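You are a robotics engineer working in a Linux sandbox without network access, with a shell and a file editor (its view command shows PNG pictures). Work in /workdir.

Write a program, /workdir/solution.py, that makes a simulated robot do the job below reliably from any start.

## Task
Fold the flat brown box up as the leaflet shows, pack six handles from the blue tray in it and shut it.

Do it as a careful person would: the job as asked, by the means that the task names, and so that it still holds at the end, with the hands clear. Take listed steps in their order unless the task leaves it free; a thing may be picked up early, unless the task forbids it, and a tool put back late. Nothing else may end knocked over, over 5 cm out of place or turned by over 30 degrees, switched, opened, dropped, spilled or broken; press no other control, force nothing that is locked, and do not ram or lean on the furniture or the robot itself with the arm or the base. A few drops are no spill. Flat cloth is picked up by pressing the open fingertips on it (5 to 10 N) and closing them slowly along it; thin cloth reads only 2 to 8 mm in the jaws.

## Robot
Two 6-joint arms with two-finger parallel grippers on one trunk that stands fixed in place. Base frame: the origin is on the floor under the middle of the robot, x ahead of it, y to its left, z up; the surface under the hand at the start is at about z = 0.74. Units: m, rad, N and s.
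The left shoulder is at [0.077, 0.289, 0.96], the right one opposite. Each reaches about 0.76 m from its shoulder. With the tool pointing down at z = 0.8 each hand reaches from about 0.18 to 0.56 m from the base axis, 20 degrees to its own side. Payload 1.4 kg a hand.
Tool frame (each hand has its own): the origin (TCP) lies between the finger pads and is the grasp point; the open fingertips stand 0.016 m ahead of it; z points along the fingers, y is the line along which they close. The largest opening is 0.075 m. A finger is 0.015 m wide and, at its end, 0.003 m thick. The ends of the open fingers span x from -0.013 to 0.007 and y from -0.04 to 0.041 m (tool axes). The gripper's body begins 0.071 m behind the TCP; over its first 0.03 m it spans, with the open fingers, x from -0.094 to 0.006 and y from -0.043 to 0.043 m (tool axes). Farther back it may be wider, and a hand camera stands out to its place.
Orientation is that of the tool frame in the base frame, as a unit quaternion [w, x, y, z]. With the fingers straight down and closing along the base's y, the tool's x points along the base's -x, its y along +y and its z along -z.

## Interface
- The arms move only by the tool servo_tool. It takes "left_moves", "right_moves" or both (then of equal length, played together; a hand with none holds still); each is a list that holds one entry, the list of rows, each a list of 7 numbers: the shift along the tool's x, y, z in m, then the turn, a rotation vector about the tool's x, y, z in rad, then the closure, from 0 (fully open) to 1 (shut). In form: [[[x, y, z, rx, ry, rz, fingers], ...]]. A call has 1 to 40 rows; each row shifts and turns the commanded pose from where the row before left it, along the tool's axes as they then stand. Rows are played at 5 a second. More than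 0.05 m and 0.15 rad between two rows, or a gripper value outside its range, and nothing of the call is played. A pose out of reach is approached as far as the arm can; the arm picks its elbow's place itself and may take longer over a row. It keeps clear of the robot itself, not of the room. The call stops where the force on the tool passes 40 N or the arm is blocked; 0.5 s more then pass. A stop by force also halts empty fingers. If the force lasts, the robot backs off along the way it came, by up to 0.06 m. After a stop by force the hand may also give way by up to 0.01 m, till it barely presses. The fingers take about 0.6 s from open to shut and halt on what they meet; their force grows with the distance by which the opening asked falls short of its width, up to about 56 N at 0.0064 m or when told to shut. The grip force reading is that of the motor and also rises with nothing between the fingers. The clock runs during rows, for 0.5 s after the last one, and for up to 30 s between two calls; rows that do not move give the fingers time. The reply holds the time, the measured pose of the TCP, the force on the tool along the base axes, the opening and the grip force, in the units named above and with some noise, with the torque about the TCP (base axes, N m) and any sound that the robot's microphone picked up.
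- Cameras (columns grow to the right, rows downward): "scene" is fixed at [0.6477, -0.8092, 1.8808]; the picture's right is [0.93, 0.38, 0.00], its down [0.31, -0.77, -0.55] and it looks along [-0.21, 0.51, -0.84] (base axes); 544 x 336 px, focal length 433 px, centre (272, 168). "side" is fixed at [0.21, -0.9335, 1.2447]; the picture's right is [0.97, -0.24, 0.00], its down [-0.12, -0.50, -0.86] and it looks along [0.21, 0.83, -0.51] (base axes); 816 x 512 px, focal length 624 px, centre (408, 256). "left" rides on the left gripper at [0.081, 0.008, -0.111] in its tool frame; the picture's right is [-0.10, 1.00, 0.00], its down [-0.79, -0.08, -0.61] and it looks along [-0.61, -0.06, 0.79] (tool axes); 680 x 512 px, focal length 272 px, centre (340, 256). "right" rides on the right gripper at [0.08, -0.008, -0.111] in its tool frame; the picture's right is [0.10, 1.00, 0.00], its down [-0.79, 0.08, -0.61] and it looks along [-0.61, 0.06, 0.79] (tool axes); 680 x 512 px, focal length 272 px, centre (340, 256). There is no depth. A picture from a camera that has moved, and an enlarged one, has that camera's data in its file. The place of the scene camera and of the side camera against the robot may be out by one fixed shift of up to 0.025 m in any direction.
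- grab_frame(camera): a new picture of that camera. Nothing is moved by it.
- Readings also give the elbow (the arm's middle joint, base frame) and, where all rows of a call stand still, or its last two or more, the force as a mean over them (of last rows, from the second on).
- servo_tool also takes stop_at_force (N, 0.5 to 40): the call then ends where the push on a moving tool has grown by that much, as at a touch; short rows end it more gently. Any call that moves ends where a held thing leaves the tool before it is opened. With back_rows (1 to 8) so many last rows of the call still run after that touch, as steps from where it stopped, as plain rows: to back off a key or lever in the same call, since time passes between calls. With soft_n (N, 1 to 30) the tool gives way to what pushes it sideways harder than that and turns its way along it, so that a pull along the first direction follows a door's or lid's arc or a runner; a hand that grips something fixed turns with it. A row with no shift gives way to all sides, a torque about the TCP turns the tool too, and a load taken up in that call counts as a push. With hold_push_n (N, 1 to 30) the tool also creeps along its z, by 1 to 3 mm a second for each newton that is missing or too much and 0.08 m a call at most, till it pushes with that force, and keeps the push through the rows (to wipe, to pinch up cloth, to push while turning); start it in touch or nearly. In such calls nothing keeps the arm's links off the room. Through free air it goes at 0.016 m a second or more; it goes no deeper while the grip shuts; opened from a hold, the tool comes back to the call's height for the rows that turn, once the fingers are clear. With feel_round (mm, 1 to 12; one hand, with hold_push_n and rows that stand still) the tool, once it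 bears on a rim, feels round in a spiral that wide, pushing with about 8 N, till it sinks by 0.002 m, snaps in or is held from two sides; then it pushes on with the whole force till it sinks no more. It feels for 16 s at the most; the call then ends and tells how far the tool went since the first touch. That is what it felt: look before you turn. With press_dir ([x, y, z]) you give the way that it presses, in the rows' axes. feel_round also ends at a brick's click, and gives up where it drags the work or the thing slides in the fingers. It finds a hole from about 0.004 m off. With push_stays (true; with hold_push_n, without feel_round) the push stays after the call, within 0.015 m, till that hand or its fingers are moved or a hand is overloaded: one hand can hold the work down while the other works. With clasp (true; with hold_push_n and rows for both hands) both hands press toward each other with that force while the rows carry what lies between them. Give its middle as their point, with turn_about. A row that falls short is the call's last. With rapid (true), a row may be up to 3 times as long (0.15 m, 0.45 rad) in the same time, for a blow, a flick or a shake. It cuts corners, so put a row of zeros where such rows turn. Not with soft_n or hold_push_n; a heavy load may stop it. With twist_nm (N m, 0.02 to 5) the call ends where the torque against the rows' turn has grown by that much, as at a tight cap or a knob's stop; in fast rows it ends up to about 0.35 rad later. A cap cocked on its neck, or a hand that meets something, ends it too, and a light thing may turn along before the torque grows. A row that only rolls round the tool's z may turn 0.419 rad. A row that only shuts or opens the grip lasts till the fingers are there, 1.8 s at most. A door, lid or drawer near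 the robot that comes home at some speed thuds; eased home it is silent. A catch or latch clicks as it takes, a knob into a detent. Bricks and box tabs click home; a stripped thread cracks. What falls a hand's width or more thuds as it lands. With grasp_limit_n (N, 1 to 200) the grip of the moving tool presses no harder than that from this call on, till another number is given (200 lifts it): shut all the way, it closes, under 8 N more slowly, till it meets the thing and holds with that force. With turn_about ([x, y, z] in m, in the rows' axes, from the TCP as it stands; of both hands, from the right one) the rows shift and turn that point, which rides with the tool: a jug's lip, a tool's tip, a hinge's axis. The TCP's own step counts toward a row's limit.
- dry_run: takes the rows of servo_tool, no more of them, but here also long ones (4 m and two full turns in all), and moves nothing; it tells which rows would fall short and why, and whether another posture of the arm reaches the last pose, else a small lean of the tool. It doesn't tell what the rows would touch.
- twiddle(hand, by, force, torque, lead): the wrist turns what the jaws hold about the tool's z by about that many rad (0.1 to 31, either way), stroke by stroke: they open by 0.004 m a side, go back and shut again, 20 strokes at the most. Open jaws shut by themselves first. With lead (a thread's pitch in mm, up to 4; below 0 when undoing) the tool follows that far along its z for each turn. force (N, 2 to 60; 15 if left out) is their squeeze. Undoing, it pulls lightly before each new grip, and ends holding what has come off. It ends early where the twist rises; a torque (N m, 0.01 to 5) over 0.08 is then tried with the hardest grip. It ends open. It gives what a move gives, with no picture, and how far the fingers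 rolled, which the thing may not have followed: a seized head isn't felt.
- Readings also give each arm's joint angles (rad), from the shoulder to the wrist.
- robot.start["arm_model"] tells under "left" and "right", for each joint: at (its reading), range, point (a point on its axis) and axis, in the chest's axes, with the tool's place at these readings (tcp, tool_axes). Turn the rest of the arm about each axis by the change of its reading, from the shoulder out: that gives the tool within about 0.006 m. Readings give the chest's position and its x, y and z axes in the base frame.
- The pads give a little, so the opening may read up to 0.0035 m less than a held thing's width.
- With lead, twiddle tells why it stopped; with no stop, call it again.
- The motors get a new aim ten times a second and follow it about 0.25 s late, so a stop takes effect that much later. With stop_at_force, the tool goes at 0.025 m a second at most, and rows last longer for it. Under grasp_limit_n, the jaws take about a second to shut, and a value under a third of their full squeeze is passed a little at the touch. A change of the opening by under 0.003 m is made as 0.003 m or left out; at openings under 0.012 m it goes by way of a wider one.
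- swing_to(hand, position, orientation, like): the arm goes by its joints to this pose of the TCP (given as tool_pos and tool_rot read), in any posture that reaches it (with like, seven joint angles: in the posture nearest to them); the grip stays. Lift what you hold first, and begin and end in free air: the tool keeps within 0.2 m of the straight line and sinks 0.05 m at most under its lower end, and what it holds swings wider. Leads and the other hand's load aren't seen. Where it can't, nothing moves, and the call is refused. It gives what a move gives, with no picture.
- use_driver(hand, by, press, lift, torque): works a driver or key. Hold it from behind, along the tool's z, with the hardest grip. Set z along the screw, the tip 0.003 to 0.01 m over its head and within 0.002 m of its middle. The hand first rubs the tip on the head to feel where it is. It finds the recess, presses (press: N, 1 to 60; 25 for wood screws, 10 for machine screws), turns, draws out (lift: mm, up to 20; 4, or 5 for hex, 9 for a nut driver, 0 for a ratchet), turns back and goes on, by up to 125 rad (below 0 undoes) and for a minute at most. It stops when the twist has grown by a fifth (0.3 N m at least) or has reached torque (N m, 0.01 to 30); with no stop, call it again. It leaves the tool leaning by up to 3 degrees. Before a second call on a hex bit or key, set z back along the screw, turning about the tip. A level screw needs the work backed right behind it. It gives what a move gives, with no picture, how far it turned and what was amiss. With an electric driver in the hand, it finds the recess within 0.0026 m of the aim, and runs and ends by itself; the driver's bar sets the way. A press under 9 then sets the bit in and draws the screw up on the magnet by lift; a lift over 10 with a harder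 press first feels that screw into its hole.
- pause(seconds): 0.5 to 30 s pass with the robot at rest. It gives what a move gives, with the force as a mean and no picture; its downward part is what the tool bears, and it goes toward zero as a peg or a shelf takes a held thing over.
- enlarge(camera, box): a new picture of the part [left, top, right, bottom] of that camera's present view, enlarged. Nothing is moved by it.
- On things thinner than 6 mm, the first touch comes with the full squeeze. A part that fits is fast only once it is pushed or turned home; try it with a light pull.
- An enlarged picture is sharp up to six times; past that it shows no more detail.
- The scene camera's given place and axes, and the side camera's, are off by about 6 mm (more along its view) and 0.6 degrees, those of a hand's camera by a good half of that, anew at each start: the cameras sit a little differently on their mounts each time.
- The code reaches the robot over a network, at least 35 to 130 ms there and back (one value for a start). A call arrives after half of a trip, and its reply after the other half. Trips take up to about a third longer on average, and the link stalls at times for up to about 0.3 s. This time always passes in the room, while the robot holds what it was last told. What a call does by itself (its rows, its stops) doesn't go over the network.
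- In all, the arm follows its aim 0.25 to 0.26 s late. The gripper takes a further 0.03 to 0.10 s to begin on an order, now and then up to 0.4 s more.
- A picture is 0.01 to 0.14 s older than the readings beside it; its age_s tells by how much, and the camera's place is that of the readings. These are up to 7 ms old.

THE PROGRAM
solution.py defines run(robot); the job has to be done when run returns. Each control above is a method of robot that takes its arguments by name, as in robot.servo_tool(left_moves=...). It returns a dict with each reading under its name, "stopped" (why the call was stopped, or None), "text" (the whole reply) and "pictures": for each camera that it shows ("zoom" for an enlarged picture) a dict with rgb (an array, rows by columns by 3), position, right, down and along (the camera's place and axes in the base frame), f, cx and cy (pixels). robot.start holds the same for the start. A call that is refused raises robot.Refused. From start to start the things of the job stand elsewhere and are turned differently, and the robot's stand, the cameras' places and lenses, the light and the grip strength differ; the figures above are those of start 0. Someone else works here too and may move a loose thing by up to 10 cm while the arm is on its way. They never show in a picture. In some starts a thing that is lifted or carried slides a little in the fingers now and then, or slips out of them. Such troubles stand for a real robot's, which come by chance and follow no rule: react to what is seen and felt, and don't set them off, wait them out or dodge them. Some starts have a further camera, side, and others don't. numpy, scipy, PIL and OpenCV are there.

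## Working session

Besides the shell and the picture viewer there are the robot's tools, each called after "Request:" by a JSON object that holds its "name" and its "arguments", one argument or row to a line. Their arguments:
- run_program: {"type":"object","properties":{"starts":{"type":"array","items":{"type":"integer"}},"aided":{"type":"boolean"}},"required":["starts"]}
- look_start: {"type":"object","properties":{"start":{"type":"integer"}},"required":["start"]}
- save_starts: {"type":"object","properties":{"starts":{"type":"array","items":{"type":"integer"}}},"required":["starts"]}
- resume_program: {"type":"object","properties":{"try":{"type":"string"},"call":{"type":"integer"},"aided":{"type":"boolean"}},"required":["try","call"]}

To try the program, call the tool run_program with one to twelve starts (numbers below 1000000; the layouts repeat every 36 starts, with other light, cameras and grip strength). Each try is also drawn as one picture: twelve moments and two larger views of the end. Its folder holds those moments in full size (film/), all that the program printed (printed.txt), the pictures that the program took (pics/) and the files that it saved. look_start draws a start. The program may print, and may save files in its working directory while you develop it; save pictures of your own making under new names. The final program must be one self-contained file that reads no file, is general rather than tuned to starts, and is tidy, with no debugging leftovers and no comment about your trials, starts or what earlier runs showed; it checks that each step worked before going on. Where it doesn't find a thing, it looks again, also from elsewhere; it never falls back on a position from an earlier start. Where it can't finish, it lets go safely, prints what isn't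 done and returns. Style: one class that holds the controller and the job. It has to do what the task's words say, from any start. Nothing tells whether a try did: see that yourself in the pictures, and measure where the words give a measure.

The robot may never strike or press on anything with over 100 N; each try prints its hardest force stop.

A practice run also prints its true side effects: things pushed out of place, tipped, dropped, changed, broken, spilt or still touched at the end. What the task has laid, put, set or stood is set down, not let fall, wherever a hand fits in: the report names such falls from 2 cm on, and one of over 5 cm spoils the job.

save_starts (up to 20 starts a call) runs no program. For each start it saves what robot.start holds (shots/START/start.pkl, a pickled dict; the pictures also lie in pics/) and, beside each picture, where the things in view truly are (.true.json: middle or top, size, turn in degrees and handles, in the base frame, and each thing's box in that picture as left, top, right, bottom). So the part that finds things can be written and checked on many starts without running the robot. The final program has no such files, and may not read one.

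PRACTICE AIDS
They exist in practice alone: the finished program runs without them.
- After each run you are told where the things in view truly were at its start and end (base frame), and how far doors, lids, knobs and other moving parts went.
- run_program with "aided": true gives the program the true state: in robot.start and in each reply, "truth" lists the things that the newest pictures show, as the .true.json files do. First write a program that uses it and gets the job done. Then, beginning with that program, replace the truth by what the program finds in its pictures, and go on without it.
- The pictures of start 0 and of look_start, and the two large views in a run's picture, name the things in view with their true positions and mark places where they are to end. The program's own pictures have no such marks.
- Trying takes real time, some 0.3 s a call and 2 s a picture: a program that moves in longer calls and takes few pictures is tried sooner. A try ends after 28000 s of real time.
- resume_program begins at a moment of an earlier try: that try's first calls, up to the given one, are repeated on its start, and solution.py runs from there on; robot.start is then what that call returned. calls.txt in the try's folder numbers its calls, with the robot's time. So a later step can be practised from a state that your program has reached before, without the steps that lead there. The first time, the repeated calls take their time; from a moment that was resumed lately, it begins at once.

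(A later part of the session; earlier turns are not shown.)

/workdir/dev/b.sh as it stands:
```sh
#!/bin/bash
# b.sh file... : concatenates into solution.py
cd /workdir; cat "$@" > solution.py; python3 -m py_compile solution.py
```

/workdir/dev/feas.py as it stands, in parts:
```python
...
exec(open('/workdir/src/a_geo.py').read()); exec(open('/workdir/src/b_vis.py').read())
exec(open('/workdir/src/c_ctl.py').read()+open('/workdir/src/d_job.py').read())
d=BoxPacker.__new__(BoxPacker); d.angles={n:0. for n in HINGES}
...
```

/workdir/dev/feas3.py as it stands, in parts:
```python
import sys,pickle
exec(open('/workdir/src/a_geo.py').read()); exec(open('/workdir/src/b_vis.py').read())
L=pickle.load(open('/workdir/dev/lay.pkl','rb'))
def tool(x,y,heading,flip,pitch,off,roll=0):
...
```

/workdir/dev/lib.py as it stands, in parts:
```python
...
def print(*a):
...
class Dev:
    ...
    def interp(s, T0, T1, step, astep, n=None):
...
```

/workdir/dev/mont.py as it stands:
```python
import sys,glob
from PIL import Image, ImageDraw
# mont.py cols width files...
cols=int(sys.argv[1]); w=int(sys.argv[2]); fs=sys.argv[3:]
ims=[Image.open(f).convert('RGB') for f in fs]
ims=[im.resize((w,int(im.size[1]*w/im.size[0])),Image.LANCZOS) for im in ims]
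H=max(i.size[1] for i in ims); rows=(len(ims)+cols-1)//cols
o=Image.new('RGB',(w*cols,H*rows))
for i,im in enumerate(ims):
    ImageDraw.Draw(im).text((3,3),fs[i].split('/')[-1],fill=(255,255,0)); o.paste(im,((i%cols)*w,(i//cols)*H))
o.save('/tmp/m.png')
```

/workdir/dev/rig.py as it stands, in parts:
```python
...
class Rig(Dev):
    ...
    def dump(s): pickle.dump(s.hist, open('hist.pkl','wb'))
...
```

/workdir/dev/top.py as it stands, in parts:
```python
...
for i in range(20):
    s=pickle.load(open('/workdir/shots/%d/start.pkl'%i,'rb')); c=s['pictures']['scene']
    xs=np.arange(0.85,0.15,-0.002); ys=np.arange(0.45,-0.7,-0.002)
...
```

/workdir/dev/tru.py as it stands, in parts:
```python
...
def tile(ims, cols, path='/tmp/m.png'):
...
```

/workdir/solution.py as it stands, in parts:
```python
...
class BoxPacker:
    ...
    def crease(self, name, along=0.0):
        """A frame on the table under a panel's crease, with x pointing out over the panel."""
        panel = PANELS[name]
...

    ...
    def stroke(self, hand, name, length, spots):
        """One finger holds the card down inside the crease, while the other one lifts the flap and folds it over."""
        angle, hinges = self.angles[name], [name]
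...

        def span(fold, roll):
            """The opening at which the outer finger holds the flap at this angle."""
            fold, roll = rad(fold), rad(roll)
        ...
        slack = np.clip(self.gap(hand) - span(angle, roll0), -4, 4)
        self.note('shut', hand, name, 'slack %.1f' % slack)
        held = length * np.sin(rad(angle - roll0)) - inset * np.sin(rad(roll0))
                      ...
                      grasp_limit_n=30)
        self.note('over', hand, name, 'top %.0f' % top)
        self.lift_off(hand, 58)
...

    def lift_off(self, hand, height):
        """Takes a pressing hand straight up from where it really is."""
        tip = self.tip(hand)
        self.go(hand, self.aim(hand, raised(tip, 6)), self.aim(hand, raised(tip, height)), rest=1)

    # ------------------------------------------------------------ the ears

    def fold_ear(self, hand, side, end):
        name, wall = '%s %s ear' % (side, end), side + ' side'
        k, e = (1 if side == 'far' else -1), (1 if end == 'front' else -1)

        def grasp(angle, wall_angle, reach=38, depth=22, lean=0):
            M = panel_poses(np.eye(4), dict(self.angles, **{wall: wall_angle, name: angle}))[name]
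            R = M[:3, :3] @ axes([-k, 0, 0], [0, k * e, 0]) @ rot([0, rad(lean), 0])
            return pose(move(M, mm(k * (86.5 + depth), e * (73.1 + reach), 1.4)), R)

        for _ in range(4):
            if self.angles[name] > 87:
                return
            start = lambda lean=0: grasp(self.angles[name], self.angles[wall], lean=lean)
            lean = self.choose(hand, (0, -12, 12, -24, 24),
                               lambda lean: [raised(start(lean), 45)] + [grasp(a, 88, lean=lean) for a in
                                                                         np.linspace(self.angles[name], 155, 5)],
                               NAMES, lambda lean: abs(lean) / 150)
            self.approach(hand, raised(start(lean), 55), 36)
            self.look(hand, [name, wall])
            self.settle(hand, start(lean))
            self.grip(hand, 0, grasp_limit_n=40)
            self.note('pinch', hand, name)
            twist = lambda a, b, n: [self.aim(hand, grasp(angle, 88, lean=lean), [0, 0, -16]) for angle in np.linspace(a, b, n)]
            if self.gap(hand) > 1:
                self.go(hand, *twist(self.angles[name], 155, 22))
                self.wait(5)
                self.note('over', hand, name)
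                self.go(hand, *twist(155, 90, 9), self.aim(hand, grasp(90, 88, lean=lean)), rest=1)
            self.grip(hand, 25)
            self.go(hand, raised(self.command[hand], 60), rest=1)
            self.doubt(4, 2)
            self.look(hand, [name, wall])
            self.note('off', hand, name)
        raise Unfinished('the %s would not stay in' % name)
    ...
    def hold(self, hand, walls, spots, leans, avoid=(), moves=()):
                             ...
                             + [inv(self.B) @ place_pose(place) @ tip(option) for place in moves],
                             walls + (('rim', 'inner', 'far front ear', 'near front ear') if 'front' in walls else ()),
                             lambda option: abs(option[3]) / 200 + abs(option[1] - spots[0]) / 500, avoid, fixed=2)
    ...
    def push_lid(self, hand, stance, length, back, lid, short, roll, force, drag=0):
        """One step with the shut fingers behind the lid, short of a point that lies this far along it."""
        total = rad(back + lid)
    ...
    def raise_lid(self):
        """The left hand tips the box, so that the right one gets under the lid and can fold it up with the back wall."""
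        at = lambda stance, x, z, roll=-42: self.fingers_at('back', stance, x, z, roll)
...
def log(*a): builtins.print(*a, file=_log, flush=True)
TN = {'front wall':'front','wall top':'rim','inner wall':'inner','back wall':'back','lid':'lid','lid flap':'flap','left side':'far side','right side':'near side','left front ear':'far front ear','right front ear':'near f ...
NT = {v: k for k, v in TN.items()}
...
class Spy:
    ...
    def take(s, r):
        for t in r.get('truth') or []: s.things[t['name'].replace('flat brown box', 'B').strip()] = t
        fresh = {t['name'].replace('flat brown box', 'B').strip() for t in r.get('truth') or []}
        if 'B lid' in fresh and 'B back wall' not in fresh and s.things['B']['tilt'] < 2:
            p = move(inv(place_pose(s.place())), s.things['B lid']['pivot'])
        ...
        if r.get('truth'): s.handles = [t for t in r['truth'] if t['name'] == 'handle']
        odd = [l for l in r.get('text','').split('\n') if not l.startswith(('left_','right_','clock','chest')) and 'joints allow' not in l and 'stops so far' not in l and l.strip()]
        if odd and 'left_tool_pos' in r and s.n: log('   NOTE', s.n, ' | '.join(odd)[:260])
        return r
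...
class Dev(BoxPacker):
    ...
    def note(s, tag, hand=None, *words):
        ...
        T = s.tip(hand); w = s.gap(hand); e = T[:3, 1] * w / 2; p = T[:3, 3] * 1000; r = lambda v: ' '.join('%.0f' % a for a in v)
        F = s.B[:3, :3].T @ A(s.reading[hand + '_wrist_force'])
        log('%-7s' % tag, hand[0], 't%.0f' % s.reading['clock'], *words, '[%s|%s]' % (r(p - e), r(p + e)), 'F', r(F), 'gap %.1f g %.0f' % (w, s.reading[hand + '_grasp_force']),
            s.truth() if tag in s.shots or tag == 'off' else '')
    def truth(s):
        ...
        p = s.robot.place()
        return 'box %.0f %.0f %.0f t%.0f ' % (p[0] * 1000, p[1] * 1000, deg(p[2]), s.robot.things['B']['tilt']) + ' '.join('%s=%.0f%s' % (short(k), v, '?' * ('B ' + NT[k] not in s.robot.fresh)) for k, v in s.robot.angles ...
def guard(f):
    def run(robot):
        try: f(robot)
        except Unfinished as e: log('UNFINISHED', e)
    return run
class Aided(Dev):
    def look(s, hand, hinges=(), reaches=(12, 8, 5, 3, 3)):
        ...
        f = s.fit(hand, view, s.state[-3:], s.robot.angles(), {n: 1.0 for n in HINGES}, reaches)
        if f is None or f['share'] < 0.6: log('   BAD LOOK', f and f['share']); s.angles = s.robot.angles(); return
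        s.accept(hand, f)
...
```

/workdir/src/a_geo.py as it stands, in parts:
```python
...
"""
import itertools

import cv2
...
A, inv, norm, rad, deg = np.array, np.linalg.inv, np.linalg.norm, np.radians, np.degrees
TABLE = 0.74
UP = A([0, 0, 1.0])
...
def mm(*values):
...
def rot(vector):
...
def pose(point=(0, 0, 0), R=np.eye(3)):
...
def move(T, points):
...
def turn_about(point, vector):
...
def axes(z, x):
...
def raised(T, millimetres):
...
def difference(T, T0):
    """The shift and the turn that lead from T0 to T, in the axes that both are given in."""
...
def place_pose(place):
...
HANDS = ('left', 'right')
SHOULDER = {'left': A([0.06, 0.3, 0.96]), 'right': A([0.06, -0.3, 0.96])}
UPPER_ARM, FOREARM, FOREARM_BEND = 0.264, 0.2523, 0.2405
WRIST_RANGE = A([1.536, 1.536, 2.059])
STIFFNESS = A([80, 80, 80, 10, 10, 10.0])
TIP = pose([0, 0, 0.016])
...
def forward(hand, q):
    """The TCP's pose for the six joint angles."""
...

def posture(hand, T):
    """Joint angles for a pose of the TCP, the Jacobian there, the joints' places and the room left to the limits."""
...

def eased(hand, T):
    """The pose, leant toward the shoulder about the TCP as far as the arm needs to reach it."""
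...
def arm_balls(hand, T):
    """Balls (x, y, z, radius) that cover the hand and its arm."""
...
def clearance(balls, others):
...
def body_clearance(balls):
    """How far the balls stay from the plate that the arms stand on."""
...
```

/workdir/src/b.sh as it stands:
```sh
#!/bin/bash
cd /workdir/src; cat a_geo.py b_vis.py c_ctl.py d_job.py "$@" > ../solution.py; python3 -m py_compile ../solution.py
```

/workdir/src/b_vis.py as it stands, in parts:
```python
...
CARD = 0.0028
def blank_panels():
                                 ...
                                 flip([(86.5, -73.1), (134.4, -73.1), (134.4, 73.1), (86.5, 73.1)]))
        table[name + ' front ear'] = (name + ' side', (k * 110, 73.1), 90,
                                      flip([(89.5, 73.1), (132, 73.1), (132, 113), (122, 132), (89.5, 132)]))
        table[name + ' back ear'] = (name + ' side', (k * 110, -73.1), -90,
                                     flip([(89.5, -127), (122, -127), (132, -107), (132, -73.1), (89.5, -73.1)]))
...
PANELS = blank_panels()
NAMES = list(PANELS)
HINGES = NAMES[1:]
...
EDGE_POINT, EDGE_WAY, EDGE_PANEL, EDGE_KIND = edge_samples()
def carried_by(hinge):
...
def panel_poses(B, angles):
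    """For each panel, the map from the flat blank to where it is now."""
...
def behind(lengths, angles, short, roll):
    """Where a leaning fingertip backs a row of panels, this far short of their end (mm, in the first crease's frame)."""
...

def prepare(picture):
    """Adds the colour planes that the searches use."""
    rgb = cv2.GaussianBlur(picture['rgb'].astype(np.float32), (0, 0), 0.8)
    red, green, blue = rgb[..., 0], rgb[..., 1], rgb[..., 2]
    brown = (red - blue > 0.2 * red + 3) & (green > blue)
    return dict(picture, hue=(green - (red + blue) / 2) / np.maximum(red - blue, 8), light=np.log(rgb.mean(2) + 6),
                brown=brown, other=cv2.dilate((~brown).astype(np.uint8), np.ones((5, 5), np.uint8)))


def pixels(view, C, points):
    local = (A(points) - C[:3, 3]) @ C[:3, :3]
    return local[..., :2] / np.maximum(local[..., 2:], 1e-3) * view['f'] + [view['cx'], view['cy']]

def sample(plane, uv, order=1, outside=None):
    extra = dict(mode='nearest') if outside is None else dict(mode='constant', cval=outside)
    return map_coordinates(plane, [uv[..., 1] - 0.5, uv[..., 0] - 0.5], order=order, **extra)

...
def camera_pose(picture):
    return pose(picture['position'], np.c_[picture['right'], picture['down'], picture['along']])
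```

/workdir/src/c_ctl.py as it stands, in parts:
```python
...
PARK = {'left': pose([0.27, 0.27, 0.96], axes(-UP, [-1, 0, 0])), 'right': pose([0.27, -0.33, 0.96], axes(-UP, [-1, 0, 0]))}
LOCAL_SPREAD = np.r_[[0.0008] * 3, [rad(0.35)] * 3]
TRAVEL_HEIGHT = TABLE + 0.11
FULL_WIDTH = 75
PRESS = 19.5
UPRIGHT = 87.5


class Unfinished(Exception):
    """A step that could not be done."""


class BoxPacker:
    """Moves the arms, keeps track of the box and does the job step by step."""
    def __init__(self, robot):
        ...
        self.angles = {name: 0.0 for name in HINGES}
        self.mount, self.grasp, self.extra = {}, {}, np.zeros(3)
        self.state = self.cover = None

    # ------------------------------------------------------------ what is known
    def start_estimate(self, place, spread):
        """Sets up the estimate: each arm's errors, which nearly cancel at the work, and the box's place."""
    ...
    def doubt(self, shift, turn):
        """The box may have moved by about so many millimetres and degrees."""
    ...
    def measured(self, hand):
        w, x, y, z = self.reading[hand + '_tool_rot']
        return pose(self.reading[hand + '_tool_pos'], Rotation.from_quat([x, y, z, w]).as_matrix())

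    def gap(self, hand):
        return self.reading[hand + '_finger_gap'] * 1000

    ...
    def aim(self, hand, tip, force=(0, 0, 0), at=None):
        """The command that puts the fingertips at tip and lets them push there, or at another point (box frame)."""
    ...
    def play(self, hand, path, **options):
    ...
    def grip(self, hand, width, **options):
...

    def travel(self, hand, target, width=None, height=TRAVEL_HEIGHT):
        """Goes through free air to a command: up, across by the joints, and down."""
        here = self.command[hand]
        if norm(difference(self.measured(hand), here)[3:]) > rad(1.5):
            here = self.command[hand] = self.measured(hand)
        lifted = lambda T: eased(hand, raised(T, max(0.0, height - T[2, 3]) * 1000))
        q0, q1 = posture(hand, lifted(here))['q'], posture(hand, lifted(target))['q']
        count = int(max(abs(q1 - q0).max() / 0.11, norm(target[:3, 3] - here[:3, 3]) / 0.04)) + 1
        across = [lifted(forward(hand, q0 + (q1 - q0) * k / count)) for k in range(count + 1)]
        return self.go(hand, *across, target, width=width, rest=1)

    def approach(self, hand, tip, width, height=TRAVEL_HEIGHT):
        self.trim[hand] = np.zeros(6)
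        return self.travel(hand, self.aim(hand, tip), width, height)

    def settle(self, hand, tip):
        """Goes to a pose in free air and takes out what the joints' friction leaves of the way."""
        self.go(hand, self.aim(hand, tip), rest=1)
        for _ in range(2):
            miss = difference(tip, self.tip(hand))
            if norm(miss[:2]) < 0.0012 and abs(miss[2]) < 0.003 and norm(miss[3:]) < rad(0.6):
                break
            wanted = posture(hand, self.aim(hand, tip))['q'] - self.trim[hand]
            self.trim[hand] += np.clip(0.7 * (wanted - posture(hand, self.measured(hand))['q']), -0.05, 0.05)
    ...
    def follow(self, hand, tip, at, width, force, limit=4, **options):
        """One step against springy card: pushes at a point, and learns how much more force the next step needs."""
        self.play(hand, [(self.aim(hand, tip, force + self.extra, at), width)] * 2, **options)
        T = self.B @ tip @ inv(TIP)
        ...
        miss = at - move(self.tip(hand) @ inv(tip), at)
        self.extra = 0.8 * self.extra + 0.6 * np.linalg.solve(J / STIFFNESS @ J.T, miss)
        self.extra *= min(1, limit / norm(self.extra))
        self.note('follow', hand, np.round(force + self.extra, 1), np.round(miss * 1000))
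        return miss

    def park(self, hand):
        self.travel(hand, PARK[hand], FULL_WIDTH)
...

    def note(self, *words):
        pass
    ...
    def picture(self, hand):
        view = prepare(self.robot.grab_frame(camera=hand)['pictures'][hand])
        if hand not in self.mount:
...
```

```bash
cd /workdir; cp -r src dev/src_old; python3 - <<'E'
s=open('src/a_geo.py').read()
a=s.index('def posture(hand, T):'); b=s.index('def eased(')
s=s[:a]+'''def joint_angles(hand, T):
    """The joint angles for one or many poses of the TCP, the room left to the limits and the slack in the arm."""
    x, z = T[..., :3, 0], T[..., :3, 2]
    wrist = T[..., :3, 3] - 0.1665 * z - 0.044 * x - SHOULDER[hand]
    heading = np.arctan2(wrist[..., 1], wrist[..., 0])
    out = np.stack([np.cos(heading), np.sin(heading), 0 * heading], -1)
    dot = lambda a, b: np.sum(a * b, -1)
    pitch = np.arctan2(dot(z, out), z[..., 2]) % (2 * np.pi)
    ahead, above = dot(wrist, out) - 0.02 - 0.074 * np.sin(pitch), wrist[..., 2] - 0.074 * np.cos(pitch)
    span = np.hypot(ahead, above)
    bend = np.arccos(np.clip((span ** 2 - UPPER_ARM ** 2 - FOREARM ** 2) / (2 * UPPER_ARM * FOREARM), -1, 1))
    lift = np.arctan2(ahead, above) - np.arctan2(FOREARM * np.sin(bend), UPPER_ARM + FOREARM * np.cos(bend))
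    level = np.cos(pitch)[..., None] * out - np.sin(pitch)[..., None] * UP
    q = np.stack([heading, lift, bend + FOREARM_BEND, pitch - lift - bend - FOREARM_BEND,
                  np.arcsin(np.clip(dot(z, np.cross(UP, out)), -1, 1)), np.arctan2(dot(np.cross(level, x), z), dot(level, x))], -1)
    slack = UPPER_ARM + FOREARM - span
    return q, np.minimum.reduce([(WRIST_RANGE - abs(q[..., 3:])).min(-1), 3.05 - q[..., 2], 8 * slack]), slack


def posture(hand, T):
    """The joint angles for a pose of the TCP, with the joints' places and the Jacobian there."""
    q, room, slack = joint_angles(hand, T)
    out, across = A([np.cos(q[0]), np.sin(q[0]), 0]), A([-np.sin(q[0]), np.cos(q[0]), 0])
    way = lambda pitch: np.sin(pitch) * out + np.cos(pitch) * UP
    shoulder, link = SHOULDER[hand] + 0.02 * out, way(q[1:4].sum())
    wrist = move(T, [-0.044, 0, -0.1665])
    joints = A([SHOULDER[hand], shoulder, shoulder + UPPER_ARM * way(q[1]), wrist - 0.074 * link, wrist, wrist])
    shafts = A([UP, across, across, across, np.cross(link, across), T[:3, 2]])
    return dict(q=q, J=np.c_[np.cross(shafts, T[:3, 3] - joints), shafts].T, joints=joints, room=float(room), slack=slack)


'''+s[b:]
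open('src/a_geo.py','w').write(s)
E
python3 - <<'E'
import time
o={};exec(open('/workdir/dev/src_old/a_geo.py').read(),o)
exec(open('/workdir/src/a_geo.py').read())
r=np.random.default_rng(0);m=0
for _ in range(200):
    T=pose([.42,-.1,.8]+r.normal(0,.06,3),rot(r.normal(0,.5,3))@axes(-UP,[-1,0,0]))
    a,b=posture('left',T),o['posture']('left',T); m=max(m,max(np.abs(a[k]-b[k]).max() for k in a))
print(m); t=time.time(); [posture('left',T) for _ in range(300)]; print((time.time()-t)/300)
Ts=np.tile(T,(100000,1,1)); t=time.time(); joint_angles('left',Ts); print(time.time()-t)
E
ls runs/053_start5/pics/*left.png runs/05[0-3]_start5/pics/*right.png | tail -8; python3 dev/mont.py 3 600 shots/5/pics/000_left.png shots/0/pics/000_left.png shots/6/pics/000_left.png shots/10/pics/000_right.png shots/13/pics/000_right.png shots/3/pics/000_left.png
```

```text
2.4424906541753444e-15
0.0004691886901855469
0.11136913299560547
runs/053_start5/pics/567_right.png
runs/053_start5/pics/569_right.png
runs/053_start5/pics/578_right.png
runs/053_start5/pics/580_right.png
runs/053_start5/pics/589_right.png
runs/053_start5/pics/591_right.png
runs/053_start5/pics/593_left.png
runs/053_start5/pics/630_left.png
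```

View /tmp/m.png

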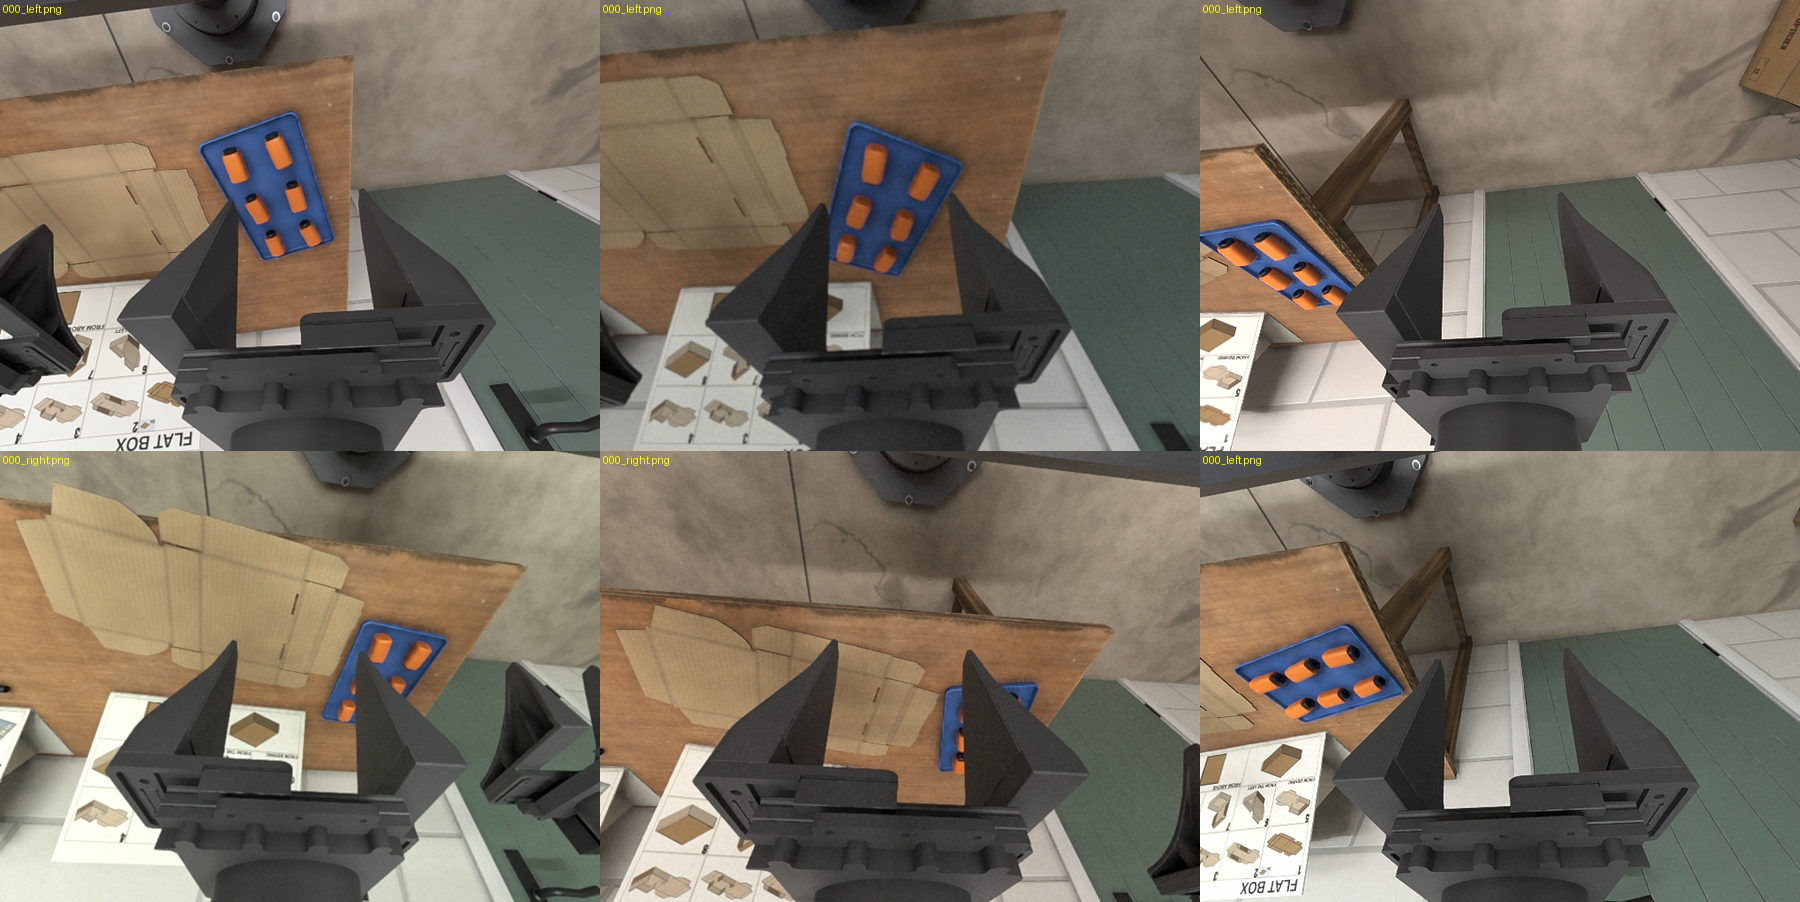

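```bash
cd /workdir; cat > dev/col.py <<'E'
import pickle
exec(open('/workdir/src/a_geo.py').read()); exec(open('/workdir/src/b_vis.py').read())
L=pickle.load(open('/workdir/dev/lay.pkl','rb'))
fig=np.full((700,1400,3),255,np.uint8)
cols=dict(card=(0,160,0),table=(200,0,0),handle=(255,140,0),tray=(0,0,255),leaf=(0,0,0))
for i,l in L.items():
    s=pickle.load(open('/workdir/shots/%d/start.pkl'%i,'rb')); B=place_pose(l['place'])
    g=lambda a,b,c,d: A([(u,v,0) for u in np.linspace(a,b,8) for v in np.linspace(c,d,8)])
    H=l['H']; pts=dict(card=move(B,g(-.07,.07,-.24,.05)),table=move(B,g(-.07,.07,-.37,-.345)),handle=np.c_[H[:,:2],[.764]*6],tray=np.r_[[(H[a,:3]+H[b,:3])/2*[1,1,0]+[0,0,.745] for a in range(6) for b in range(a) if .095<norm(H[a,:2]-H[b,:2])<.125]],leaf=move(B,g(.26,.3,-.15,0))+[0,0,.05])
    for n,c in s['pictures'].items():
        rgb=cv2.GaussianBlur(c['rgb'].astype(np.float32),(0,0),.8)
        for k,P in pts.items():
            uv=pixels(c,camera_pose(c),P); v=np.stack([sample(rgb[...,j],uv,0,0) for j in range(3)],1); v=v[v.max(1)>(75 if k!='tray' else 40)]
            if len(v)<3: continue
            v=np.median(v,0); x,y=v[1]/v.max(),(v[2]-v[0])/v.max()
            cv2.circle(fig,(int(700+y*700),int(700-x*690)),3 if n in HANDS else 2,cols[k],-1 if n in HANDS else 1)
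for t in np.arange(-1,1.01,.1): cv2.putText(fig,'%.1f'%t,(int(700+t*700)-12,695),0,.4,(0,0,0))
for t in np.arange(.1,1.01,.1): cv2.putText(fig,'%.1f'%t,(0,int(700-t*690)+5),0,.4,(0,0,0))
cv2.imwrite('/tmp/m.png',fig[...,::-1])
E
python3 dev/col.py
```

```text
(no output)
```

View /tmp/m.png

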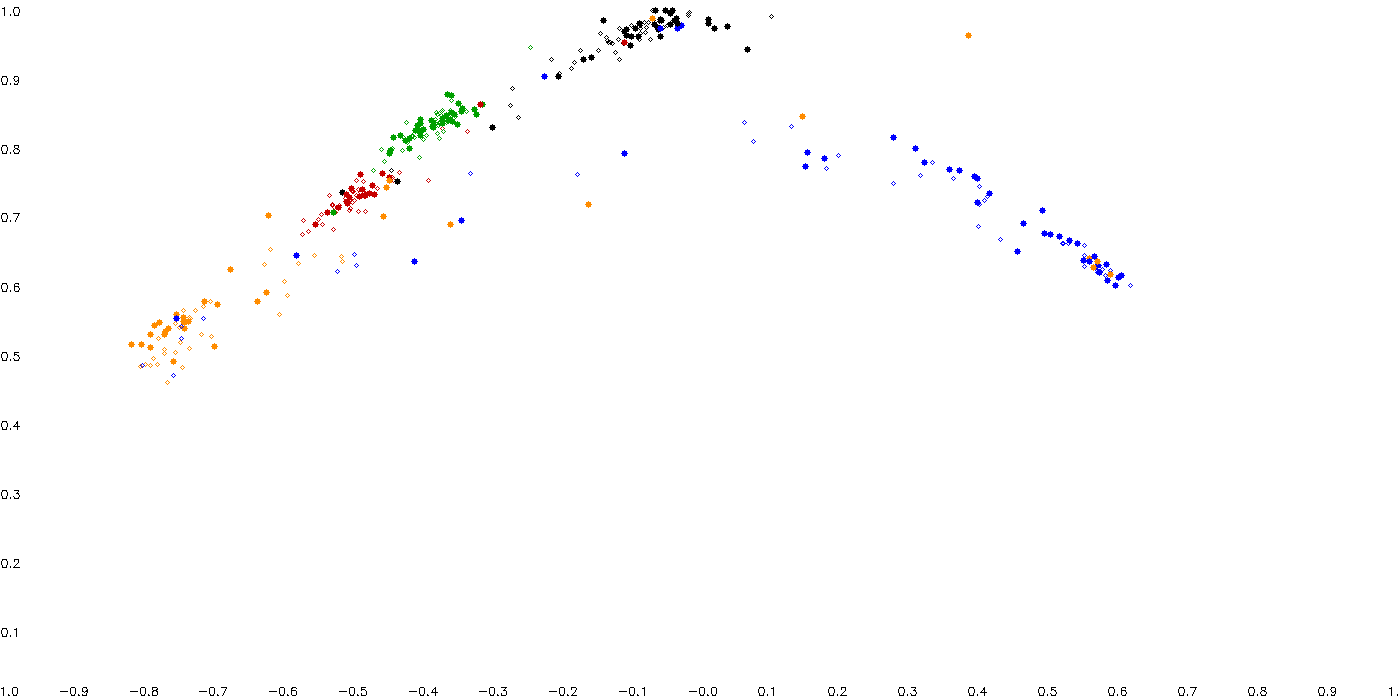

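```bash
cd /workdir; python3 - <<'E'
s=open('src/b_vis.py').read()
a=s.index('def prepare(picture):'); b=s.index('def pixels(')
s=s[:a]+'''def prepare(picture):
    """Adds the colour planes that the searches use."""
    rgb = cv2.GaussianBlur(picture['rgb'].astype(np.float32), (0, 0), 0.8)
    red, green, blue = rgb[..., 0], rgb[..., 1], rgb[..., 2]
    orange = (red - blue > 0.64 * red + 2) & (green < 0.63 * red)
    brown = (red - blue > 0.2 * red + 3) & (green > blue) & ~orange
    return dict(picture, hue=(green - (red + blue) / 2) / np.maximum(red - blue, 8), light=np.log(rgb.mean(2) + 6),
                brown=brown, orange=orange, blue=blue - red > 0.3 * blue + 5, wood=red - blue > 0.33 * red,
                other=cv2.dilate((~brown).astype(np.uint8), np.ones((5, 5), np.uint8)))


'''+s[b:]
s=s.replace("return map_coordinates(plane, [uv","return map_coordinates(plane, [uv")
open('src/b_vis.py','w').write(s)

s=open('src/c_ctl.py').read()
s=s.replace("""TRAVEL_HEIGHT = TABLE + 0.11
""","""TRAVEL_HEIGHT = TABLE + 0.11
MAP_STEP = 0.005
MAP = np.stack(np.meshgrid(np.arange(0.15, 0.8, MAP_STEP), np.arange(-0.7, 0.4, MAP_STEP), TABLE, indexing='ij'), -1)[:, :, 0]
PLACES = A(list(itertools.product(np.arange(0.36, 0.53, 0.01), np.arange(-0.3, -0.01, 0.01), rad(np.arange(-20, 21, 5)))))
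""")
s=s.replace('''class BoxPacker:''','''class Lost(Exception):
    """The box is not where it was thought to be."""


class BoxPacker:''')
s=s.replace("""        self.mount, self.grasp, self.extra = {}, {}, np.zeros(3)
        self.state = self.cover = None
""","""        self.extra = {hand: np.zeros(3) for hand in HANDS}
        self.mount, self.grasp = {}, {}
        self.state = self.cover = self.free = self.table_edge = None
""")
a=s.index('    def travel('); b=s.index('    def settle(')
s=s[:a]+'''    def travel(self, hand, target, width=None, height=TRAVEL_HEIGHT):
        """Goes through free air to a command: up, across by the joints, and down."""
        if norm(difference(self.measured(hand), self.command[hand])[3:]) > rad(1.5):
            self.command[hand] = self.measured(hand)
        obstacles, ways = self.obstacles(hand), []
        for rise in (0, 0.04, 0.08, 0.13):
            lifted = lambda T: eased(hand, raised(T, max(0.0, height + rise - T[2, 3]) * 1000))
            q0, q1 = posture(hand, lifted(self.command[hand]))['q'], posture(hand, lifted(target))['q']
            count = int(max(abs(q1 - q0).max() / 0.11, norm(target[:3, 3] - self.command[hand][:3, 3]) / 0.04)) + 1
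            across = [lifted(forward(hand, q0 + (q1 - q0) * k / count)) for k in range(count + 1)]
            ways.append((min(0.012, clearance(np.vstack([arm_balls(hand, T) for T in across]), obstacles)) - rise / 100, across))
            if ways[-1][0] > 0.01:
                break
        free, across = max(ways, key=lambda way: way[0])
        if free < 0.004:
            self.note('tight', None, hand, round(free * 1000))
        return self.go(hand, *across, target, width=width, rest=1)

    def approach(self, hand, tip, width, height=TRAVEL_HEIGHT):
        self.trim[hand], self.extra[hand] = np.zeros(6), np.zeros(3)
        return self.travel(hand, self.aim(hand, inv(self.B) @ eased(hand, self.B @ tip @ inv(TIP)) @ TIP), width, height)

'''+s[b:]
s=s.replace("force + self.extra, at)","force + self.extra[hand], at)").replace("""        self.extra = 0.8 * self.extra + 0.6 * np.linalg.solve(J / STIFFNESS @ J.T, miss)
        self.extra *= min(1, limit / norm(self.extra))
        self.note('follow', hand, np.round(force + self.extra, 1), np.round(miss * 1000))
""","""        self.note('follow', hand, np.round(force + self.extra[hand], 1), np.round(miss * 1000))
        extra = 0.8 * self.extra[hand] + 0.6 * np.linalg.solve(J / STIFFNESS @ J.T, miss)
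        self.extra[hand] = extra * min(1, limit / norm(extra))
""")
a=s.index('    def park('); b=s.index('    def note(')
s=s[:a]+'''    def lift_off(self, hand, height):
        """Takes a pressing hand straight up from where it really is."""
        tip = self.tip(hand)
        self.go(hand, self.aim(hand, raised(tip, 6)), eased(hand, self.aim(hand, raised(tip, height))), rest=1)

    def park(self, hand):
        if norm(difference(self.command[hand], PARK[hand])) > 0.01:
            self.travel(hand, PARK[hand], FULL_WIDTH)

    # ------------------------------------------------------------ planning

    def card(self, without=()):
        """Points along the card's edges as it is folded now (box frame)."""
        panels = panel_poses(np.eye(4), self.angles)
        return np.vstack([move(panels[name], EDGE_POINT[EDGE_PANEL == k]) for k, name in enumerate(NAMES)
                          if name not in without or name == 'base'])

    def obstacles(self, hand, handled=(), avoid=()):
        """Balls over the raised card and over the other arm, as it stands and at the poses to avoid."""
        other = HANDS[hand == 'left']
        balls = [arm_balls(other, T) + [0, 0, 0, 0.012] for T in [self.measured(other)] + [self.B @ tip @ inv(TIP) for tip in avoid]]
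        if self.state is not None:
            card = move(self.B, self.card(handled))
            balls.append(np.c_[card, np.full(len(card), CARD / 2)][card[:, 2] > TABLE + 0.012])
        return np.vstack(balls)

    def rate(self, reach, handled=(), avoid=(), fixed=None):
        """The option whose poses leave most room to joint limits, card and the other arm, and how good it is."""
        obstacles, rated = self.obstacles(reach.hand, handled, avoid), []
        for option in reach.options:
            tools = self.B @ A(reach.poses(option)) @ inv(TIP)
            room = joint_angles(reach.hand, tools)[1].min()
            rated.append([min(room, 0.25) + min(room - 0.08, 0) * 5 - reach.cost(option), room, tools, option])
        best = (-np.inf,)
        for worth, room, tools, option in sorted(rated, key=lambda entry: -entry[0]):
            if worth > best[0]:
                balls = [arm_balls(reach.hand, T) for T in tools]
                free = min(clearance(np.vstack(balls[:fixed]), obstacles), body_clearance(np.vstack(balls)))
                best = max(best, (worth + min(free - 0.008, 0) * 25, option, room, free), key=lambda entry: entry[0])
        return best

    def choose(self, reach, handled=(), avoid=(), fixed=None):
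        _, option, room, free = self.rate(reach, handled, avoid, fixed)
        self.note('choose', reach.hand, option, 'room %.2f free %.0f' % (room, free * 1000))
        return option

    def arrange(self, needs, later=(), bearing=(), swept=()):
        """Moves the box if the arms would not reach the work on it, or if it has too little table under or around it.

        The points in bearing will be pressed on, and those in swept must be free for a finger (mm).
        """
        def ease(reach, places):
            tools = A([reach.poses(option) for option in reach.options]) @ inv(TIP)
            return joint_angles(reach.hand, A([place_pose(p) for p in places])[:, None, None] @ tools)[1].min(2).max(1)

        def spread(points, places):
            turned = (points[:, 0] + 1j * points[:, 1]) * np.exp(1j * places[:, 2:]) + places[:, :1] + 1j * places[:, 1:2]
            return np.stack([turned.real, turned.imag])

        def gaps(points, places):
            return map_coordinates(self.free, (spread(points, places) - MAP[0, 0, :2, None, None]) / MAP_STEP, order=1).min(1)

        here, card = self.state[None, -3:].copy(), self.card()[::2]
        outline, bearing = card[card[:, 2] < 0.04, :2], A([(-40, 70), (-40, -120), *bearing]) / 1000
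        wanted = np.vstack([outline, A(swept).reshape(-1, 2) / 1000])
        borne = lambda places: spread(bearing, places)[0].min(1) - self.table_edge
        served = min(ease(reach, here)[0] for reach in needs)
        if swept:
            self.survey()
        if served > 0.15 and borne(here)[0] > 0 and here[0, 0] > 0.345 and (not swept or gaps(wanted[-len(swept):], here)[0] > 0.008):
            return
        if not swept:
            self.survey()
        places = PLACES[(borne(PLACES) > 0.004) & (gaps(wanted, PLACES) > 0.013)]
        for share in (0.15, 0.3, 0.5, 0.75):
            places = places[gaps(outline, here + (places - here) * share) > min(0.01, gaps(outline, here)[0] - 0.003)]
        if not len(places):
            return self.note('arrange', None, 'no place')
        now = np.minimum.reduce([ease(reach, places) for reach in needs])
        worth = 3 * np.minimum(now, 0.27) - norm((places - here) * [0.5, 0.5, 0.05], axis=1)
        for reach in later:
            worth += 0.5 * np.clip(ease(reach, places), 0, 0.22)
        place = places[worth.argmax()]
        self.note('arrange', None, np.round(here[0] * [1000, 1000, 57.3]), '%.2f ->' % served, np.round(place * [1000, 1000, 57.3]), '%.2f' % now[worth.argmax()])
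        if norm((place - here[0]) * [1, 1, 0.15]) > 0.009:
            self.carry(place)

'''+s[b:]
s=s.replace('''class Unfinished(''','''Reach = collections.namedtuple('Reach', 'hand options poses cost')  # the ways to do a step, and the tip poses of each


class Unfinished(''').replace("UPRIGHT = 87.5\n\n\nReach","UPRIGHT = 87.5\n\nReach")
s+='''
    def overlook(self, hand, x, y, pitch):
        """A picture from high above, and the camera's pose."""
        self.travel(hand, eased(hand, pose([x, y, TABLE + 0.22], rot([0, -rad(pitch), 0]) @ axes(-UP, [-1, 0, 0]))), FULL_WIDTH)
        return self.picture(hand), self.camera(hand, np.r_[np.zeros(6), self.state])

    def survey(self):
        """Maps how far each spot of the table is from the things that stand on it, and finds the table's near edge."""
        seen = {key: np.zeros(MAP.shape[:2], bool) for key in ('brown', 'blue', 'wood')}
        self.park('left')
        for hand, x, y, pitch in (('right', 0.42, -0.38, 22), ('right', 0.32, -0.22, 0), ('right', 0.42, -0.2, 22), ('left', 0.40, 0.08, 12)):
            view, C = self.overlook(hand, x, y, pitch)
            for key in seen:
                seen[key] |= sample(view[key], pixels(view, C, MAP), 0, 0) > 0
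        self.park('left')
        xs, ys = MAP[:, 0, 0], MAP[0, :, 1]
        wood = seen['wood'][:, (ys > -0.45) & (ys < -0.05)].mean(1)
        self.table_edge = xs[(wood < 0.5) & (xs < self.state[-3])].max(initial=xs[0])
        free = cv2.morphologyEx(seen['brown'].astype(np.uint8), cv2.MORPH_CLOSE, np.ones((3, 3))) | (MAP[..., 0] < self.table_edge + 0.03)
        free = (free & ~seen['blue']).astype(np.uint8)
        self.free = (cv2.distanceTransform(free, cv2.DIST_L2, 5) - cv2.distanceTransform(1 - free, cv2.DIST_L2, 5)) * MAP_STEP
        self.note('survey', None, round(self.table_edge, 3))

    def calibrate(self):
        """Looks at the blank from several sides, which tells each arm's errors."""
        for hand, views in (('right', (((0, 0, 130), -UP, [-1, 0, 0]), ((0, -30, 100), [0.3, 0, -1], [0, -1, 0]),
                                       ((0, -30, 100), [0, 0.3, -1], [-0.3, 1, 0]))),
                            ('left', (((0, 110, 110), [0, -0.4, -1], [-1, 0, 0]), ((0, 130, 100), [0, -0.5, -1], [-0.3, 1, 0])))):
            for point, z, x in views:
                self.approach(hand, pose(mm(*point), axes(z, x)), FULL_WIDTH)
                self.look(hand, rough=True)
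            self.park(hand)
'''
open('src/c_ctl.py','w').write(s)
s=open('src/a_geo.py').read()
s=s.replace("import itertools\n","import collections\nimport itertools\n")
open('src/a_geo.py','w').write(s)
E
cat > src/d_job.py <<'E'

    # ------------------------------------------------------------ where the fingers go

    @staticmethod
    def crease(name, along=0.0):
        """A frame on the table under a panel's crease, with x pointing out over the panel."""
        panel = PANELS[name]
        return pose(panel['point'] * [1, 1, 0], rot(UP * panel['way'])) @ pose(mm(0, along, 0))

    def fingers_at(self, name, stance, x, z, roll, width=0):
        """Puts the inner fingertip at (x, z) in a crease's frame, and the outer one roll degrees above it.

        A stance is a place along the crease, the side that the hand faces and its lean along the crease.
        Gives the tip pose, the inner fingertip's place and the opening.
        """
        (along, side, lean), R = stance, rot([0, -rad(roll), 0])
        crease = self.crease(name, along)
        middle = mm(x, 0, z + 6 * abs(np.sin(rad(lean)))) + R @ mm(width / 2, 0, 0)
        return crease @ pose(middle, R @ rot([rad(lean), 0, 0]) @ axes(-UP, [0, side, 0])), move(crease, mm(x, 0, z)), width

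    def reach(self, hand, name, spots, leans, keys):
        """The stances at a crease in which a hand may go through the keys (x, z, roll and perhaps the opening)."""
        return Reach(hand, list(itertools.product(spots, (1, -1), leans)),
                     lambda stance: [self.fingers_at(name, stance, *key)[0] for key in keys],
                     lambda stance: abs(stance[2]) / 150 + abs(stance[0] - spots[0]) / 1000)

    def press_on(self, hand, tip, force):
        """Comes down slowly on something from just above it, and pushes with a force (box frame)."""
        self.go(hand, *[self.aim(hand, raised(tip, z)) for z in (10, 6, 3, 0, -3, -6)],
                *[self.aim(hand, tip, A(force) * share) for share in (0.45, 0.75, 1, 1)])

    # ------------------------------------------------------------ holding and moving the box

    def pin_reach(self, spots):
        def tip(option):
            spot, lean, heading = option
            R = axes([-np.tan(rad(lean[0])), -np.tan(rad(lean[1])), -1], [np.cos(rad(heading)), np.sin(rad(heading)), 0])
            return pose(mm(*spot, 2.8 + 6 * abs(R[2, 0]) + 2.6 * abs(R[2, 1])), R)

        return Reach('left', list(itertools.product(spots, ((0, 20), (0, 33), (-18, 30)), (90, 135, 180))),
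                     lambda option: [tip(option), raised(tip(option), 50)], lambda option: norm(option[1]) / 300)

    def hold_reach(self, hand, walls, spots, leans, places=()):
        def tip(option):
            angle, middle = self.angles[option[0]], -3.4 if option[0] == 'front' else 0
            return self.fingers_at(option[0], option[1:], middle + 21 * np.cos(rad(angle)), 21, angle - 90)[0]

        return Reach(hand, list(itertools.product(walls, spots, (1, -1), leans)),
                     lambda option: [tip(option), raised(tip(option), 45)]
                     + [inv(self.B) @ place_pose(place) @ tip(option) for place in places],
                     lambda option: abs(option[3]) / 200 + abs(option[1] - spots[0]) / 500)

    def hold(self, reach, avoid=()):
        """Takes a wall between the fingers."""
        hand, walls = reach.hand, {option[0] for option in reach.options}
        option = self.choose(reach, walls | ({'rim', 'inner', 'far front ear', 'near front ear'} if 'front' in walls else set()), avoid, 2)
        self.approach(hand, raised(reach.poses(option)[0], 55), 36)
        self.look(hand, [option[0]])
        self.settle(hand, reach.poses(option)[0])
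        self.grip(hand, 0, grasp_limit_n=50)
        self.note('hold', hand)
        if not 1 < self.gap(hand) < 12:
            raise Lost
        self.angles[option[0]] = 90
        self.grasp[hand] = reach.poses(option)[0]
        self.go(hand, self.aim(hand, self.grasp[hand]), rest=1)

    def let_go(self, hand):
        self.go(hand, self.aim(hand, self.tip(hand)))
        self.grip(hand, 30)
        self.lift_off(hand, 55)
        self.grasp.pop(hand, None)
        self.doubt(3, 1.5)

    def carry(self, place):
        """Draws the box over the table to another place: by a side wall, or else under two fingertips."""
        start, walls = self.state[-3:].copy(), [name for name in ('far side', 'near side') if self.angles[name] > 80]
        count = int(norm((place - start) * [1, 1, 0.2]) / 0.01) + 1
        steps = [start + (place - start) * k / count for k in range(count + 1)]
        if walls:
            self.hold(self.hold_reach('right', walls, (0, 20, -20), (0, -8, 8), [place]))
            grasp, force = self.grasp['right'], np.zeros(3)
        else:
            tip = lambda option: pose(mm(0, -35, 2.8), rot([0, -rad(option[1]), 0]) @ axes(-UP, [option[0], 0, 0]))
            grasp = tip(self.choose(Reach('right', list(itertools.product((-1, 1), (0, 12, 24))),
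                                          lambda option: [tip(option), inv(self.B) @ place_pose(place) @ tip(option)],
                                          lambda option: option[1] / 200)))
            force = A([0, 0, -8.0])
            self.approach('right', raised(grasp, 50), FULL_WIDTH)
            self.look('right')
            self.settle('right', raised(grasp, 10))
            self.press_on('right', grasp, force)
            force[:2] = 3 * self.B[:2, :2].T @ (place - start)[:2] / max(norm((place - start)[:2]), 0.02)
        self.go('right', *[self.aim('right', inv(self.B) @ place_pose(step) @ grasp, force) for step in steps], rest=1)
        self.state[-3:] = place
        if walls:
            self.settle('right', grasp)
        B = self.B @ self.tip('right') @ inv(grasp)
        self.state[-3:] = *(self.B @ self.tip('right'))[:2, 3] - B[:2, :2] @ grasp[:2, 3], np.arctan2(B[1, 0], B[0, 0])
        if walls:
            self.let_go('right')
        else:
            self.lift_off('right', 70)
        self.doubt(6, 3)
        self.look('right', rough=True)
        self.note('off', 'right', 'carried', np.round(self.state[-3:] * [1000, 1000, 57.3]))

    # ------------------------------------------------------------ flaps that lie on the table

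    def stroke_reach(self, name):
        length, spread = FLAPS[name]
        return self.reach('right', name, (0, -spread, spread), (0, -10, 10, -20, 20),
                          ((-18, 40, -2, 72), (-18, 3, -2, 72), (-length, 3, 35, 55), (-length, 3, 32, 30)))

    def stroke(self, name, limit=167, later=()):
        """One finger holds the card down inside the crease, while the other one lifts the flap and folds it over."""
        hand, length, reach = 'right', FLAPS[name][0], self.stroke_reach(name)
        self.arrange([reach], later, [move(self.crease(name, along), mm(-12, 0, 0))[:2] * 1000 for along in (-30, 30)])
        stance, angle = self.choose(reach, [NAMES[k] for k in carried_by(name)]), self.angles[name]
        flat = angle < 7
        roll0, roll1 = (-2, 26) if flat else (-2, 35) if angle < 45 else (10, 32)
        inset = min(length + 5, (FULL_WIDTH - 6 - length * np.cos(rad(angle - roll0))) / np.cos(rad(roll0)))
        inset = min(inset, 18) if flat else inset
        top = min(limit, np.interp(inset - length, [-20, 3], [120, 167]))

        def span(fold, roll):
            """The opening at which the outer finger holds the flap at this angle."""
            fold, roll = rad(fold), rad(roll)
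            if fold - roll <= np.pi / 2:
                return inset * np.cos(roll) + length * np.cos(fold - roll) + 1.4 * np.sin(fold - roll)
            return (inset * np.sin(fold) + 2.8) / np.sin(fold - roll)

        def press(width, roll, force=PRESS, squeeze=0):
            tip, at, _ = self.fingers_at(name, stance, -inset, 2.8, roll, width)
            return self.aim(hand, tip, self.crease(name)[:3, :3] @ [-force / 14, 0, -force], at), width - squeeze

        opening = min(FULL_WIDTH, span(angle, roll0) + 6)
        hover = lambda z: self.fingers_at(name, stance, -inset, z, roll0, opening)[0]
        self.approach(hand, hover(length * np.sin(rad(min(angle, 90))) + 27), opening, TABLE + 0.08)
        self.look(hand, [name])
        self.settle(hand, hover(9))
        self.play(hand, [(self.aim(hand, hover(z)), opening) for z in (6, 3, 0, -3, -5)]
                  + [press(opening, roll0, force) for force in (7, 13, PRESS, PRESS)])
        self.note('planted', hand, name)
        self.play(hand, [press(span(angle, roll0), roll0, squeeze=4)] * 3, grasp_limit_n=12)
        slack = np.clip(self.gap(hand) - span(angle, roll0), -4, 4)
        self.note('shut', hand, name, 'slack %.1f' % slack)
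        held = length * np.sin(rad(angle - roll0)) - inset * np.sin(rad(roll0))
        carried = lambda roll: min(top, roll + deg(np.arcsin(min(0.9, (held + inset * np.sin(rad(roll))) / length))))
        lift = lambda a, b, count: [press(span(carried(roll), roll) + slack, roll, squeeze=3)
                                    for roll in np.linspace(a, b, count + 1)[1:]]
        if flat:
            path = lift(roll0, roll1, 9)
            self.play(hand, path + path[-1:] * 2 + [press(opening, roll, 16) for roll in (20, 14)])
        else:
            self.play(hand, lift(roll0, 18, 6))
            path = lift(18, roll1, 4)
            if angle > 25 and carried(roll1) - roll1 > 48:
                path += [press(span(fold, roll1), roll1, squeeze=2.5) for fold in np.linspace(carried(roll1), top, 8)[1:]]
            back = zip(np.linspace(path[-1][1], opening, 7)[1:], np.linspace(roll1, 14, 6))
            self.play(hand, path + path[-1:] * (20 if top > 150 else 3) + [press(width, roll) for width, roll in back], grasp_limit_n=30)
        self.lift_off(hand, 58)
        self.doubt(3, 1)
        self.look(hand, [name])
        self.note('off', hand, name, 'top %.0f' % top)

    # ------------------------------------------------------------ the ears

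    def ear_grasp(self, name, angle, lean, wall_angle=88):
        k, e = np.sign(PANELS[name]['point'][:2])
        M = panel_poses(np.eye(4), dict(self.angles, **{PANELS[name]['parent']: wall_angle, name: angle}))[name]
        return pose(move(M, mm(k * 108.5, e * 111, 1.4)), M[:3, :3] @ axes([-k, 0, 0], [0, k * e, 0]) @ rot([0, rad(lean), 0]))

    def ear_reach(self, name):
        return Reach('right', (0, -12, 12, -24, 24),
                     lambda lean: [raised(self.ear_grasp(name, self.angles[name], lean), 45)]
                     + [self.ear_grasp(name, angle, lean) for angle in np.linspace(self.angles[name], 155, 5)],
                     lambda lean: abs(lean) / 150)

    def twist_ear(self, name, later):
        """The left hand holds the blank down, while the right one pinches an ear and turns it well past square."""
        wall, reach, pin = PANELS[name]['parent'], self.ear_reach(name), self.pin_reach(((0, 160), (-55, 160), (55, 160)))
        self.arrange([reach, pin], later, [PANELS[name]['point'][:2] * [800, 1000]])
        lean = self.choose(reach, NAMES)
        start = lambda: self.ear_grasp(name, self.angles[name], lean, self.angles[wall])
        self.approach('right', raised(start(), 55), 36)
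        self.look('right', [name, wall])
        weight = pin.poses(self.choose(pin, avoid=reach.poses(lean)))[0]
        self.approach('left', raised(weight, 45), 0)
        self.press_on('left', weight, [0, 0, -12])
        self.note('pinned', 'left')
        self.settle('right', start())
        self.grip('right', 0, grasp_limit_n=40)
        self.note('pinch', 'right', name)
        twist = lambda a, b, count: [self.aim('right', self.ear_grasp(name, angle, lean), [0, 0, -12]) for angle in np.linspace(a, b, count)]
        if self.gap('right') > 1:
            self.go('right', *twist(self.angles[name], 157, 22))
            self.wait(5)
            self.note('over', 'right', name)
            self.go('right', *twist(157, 90, 9), self.aim('right', self.ear_grasp(name, 90, lean)), rest=1)
            self.angles[name] = 90
        self.grip('right', 25)
        self.lift_off('right', 60)
        self.lift_off('left', 40)
        self.park('left')
        self.doubt(3, 1.5)
        self.look('right', [name, wall])
        self.note('off', 'right', name)

    # ------------------------------------------------------------ the front wall

    def front_reaches(self, keys, leans):
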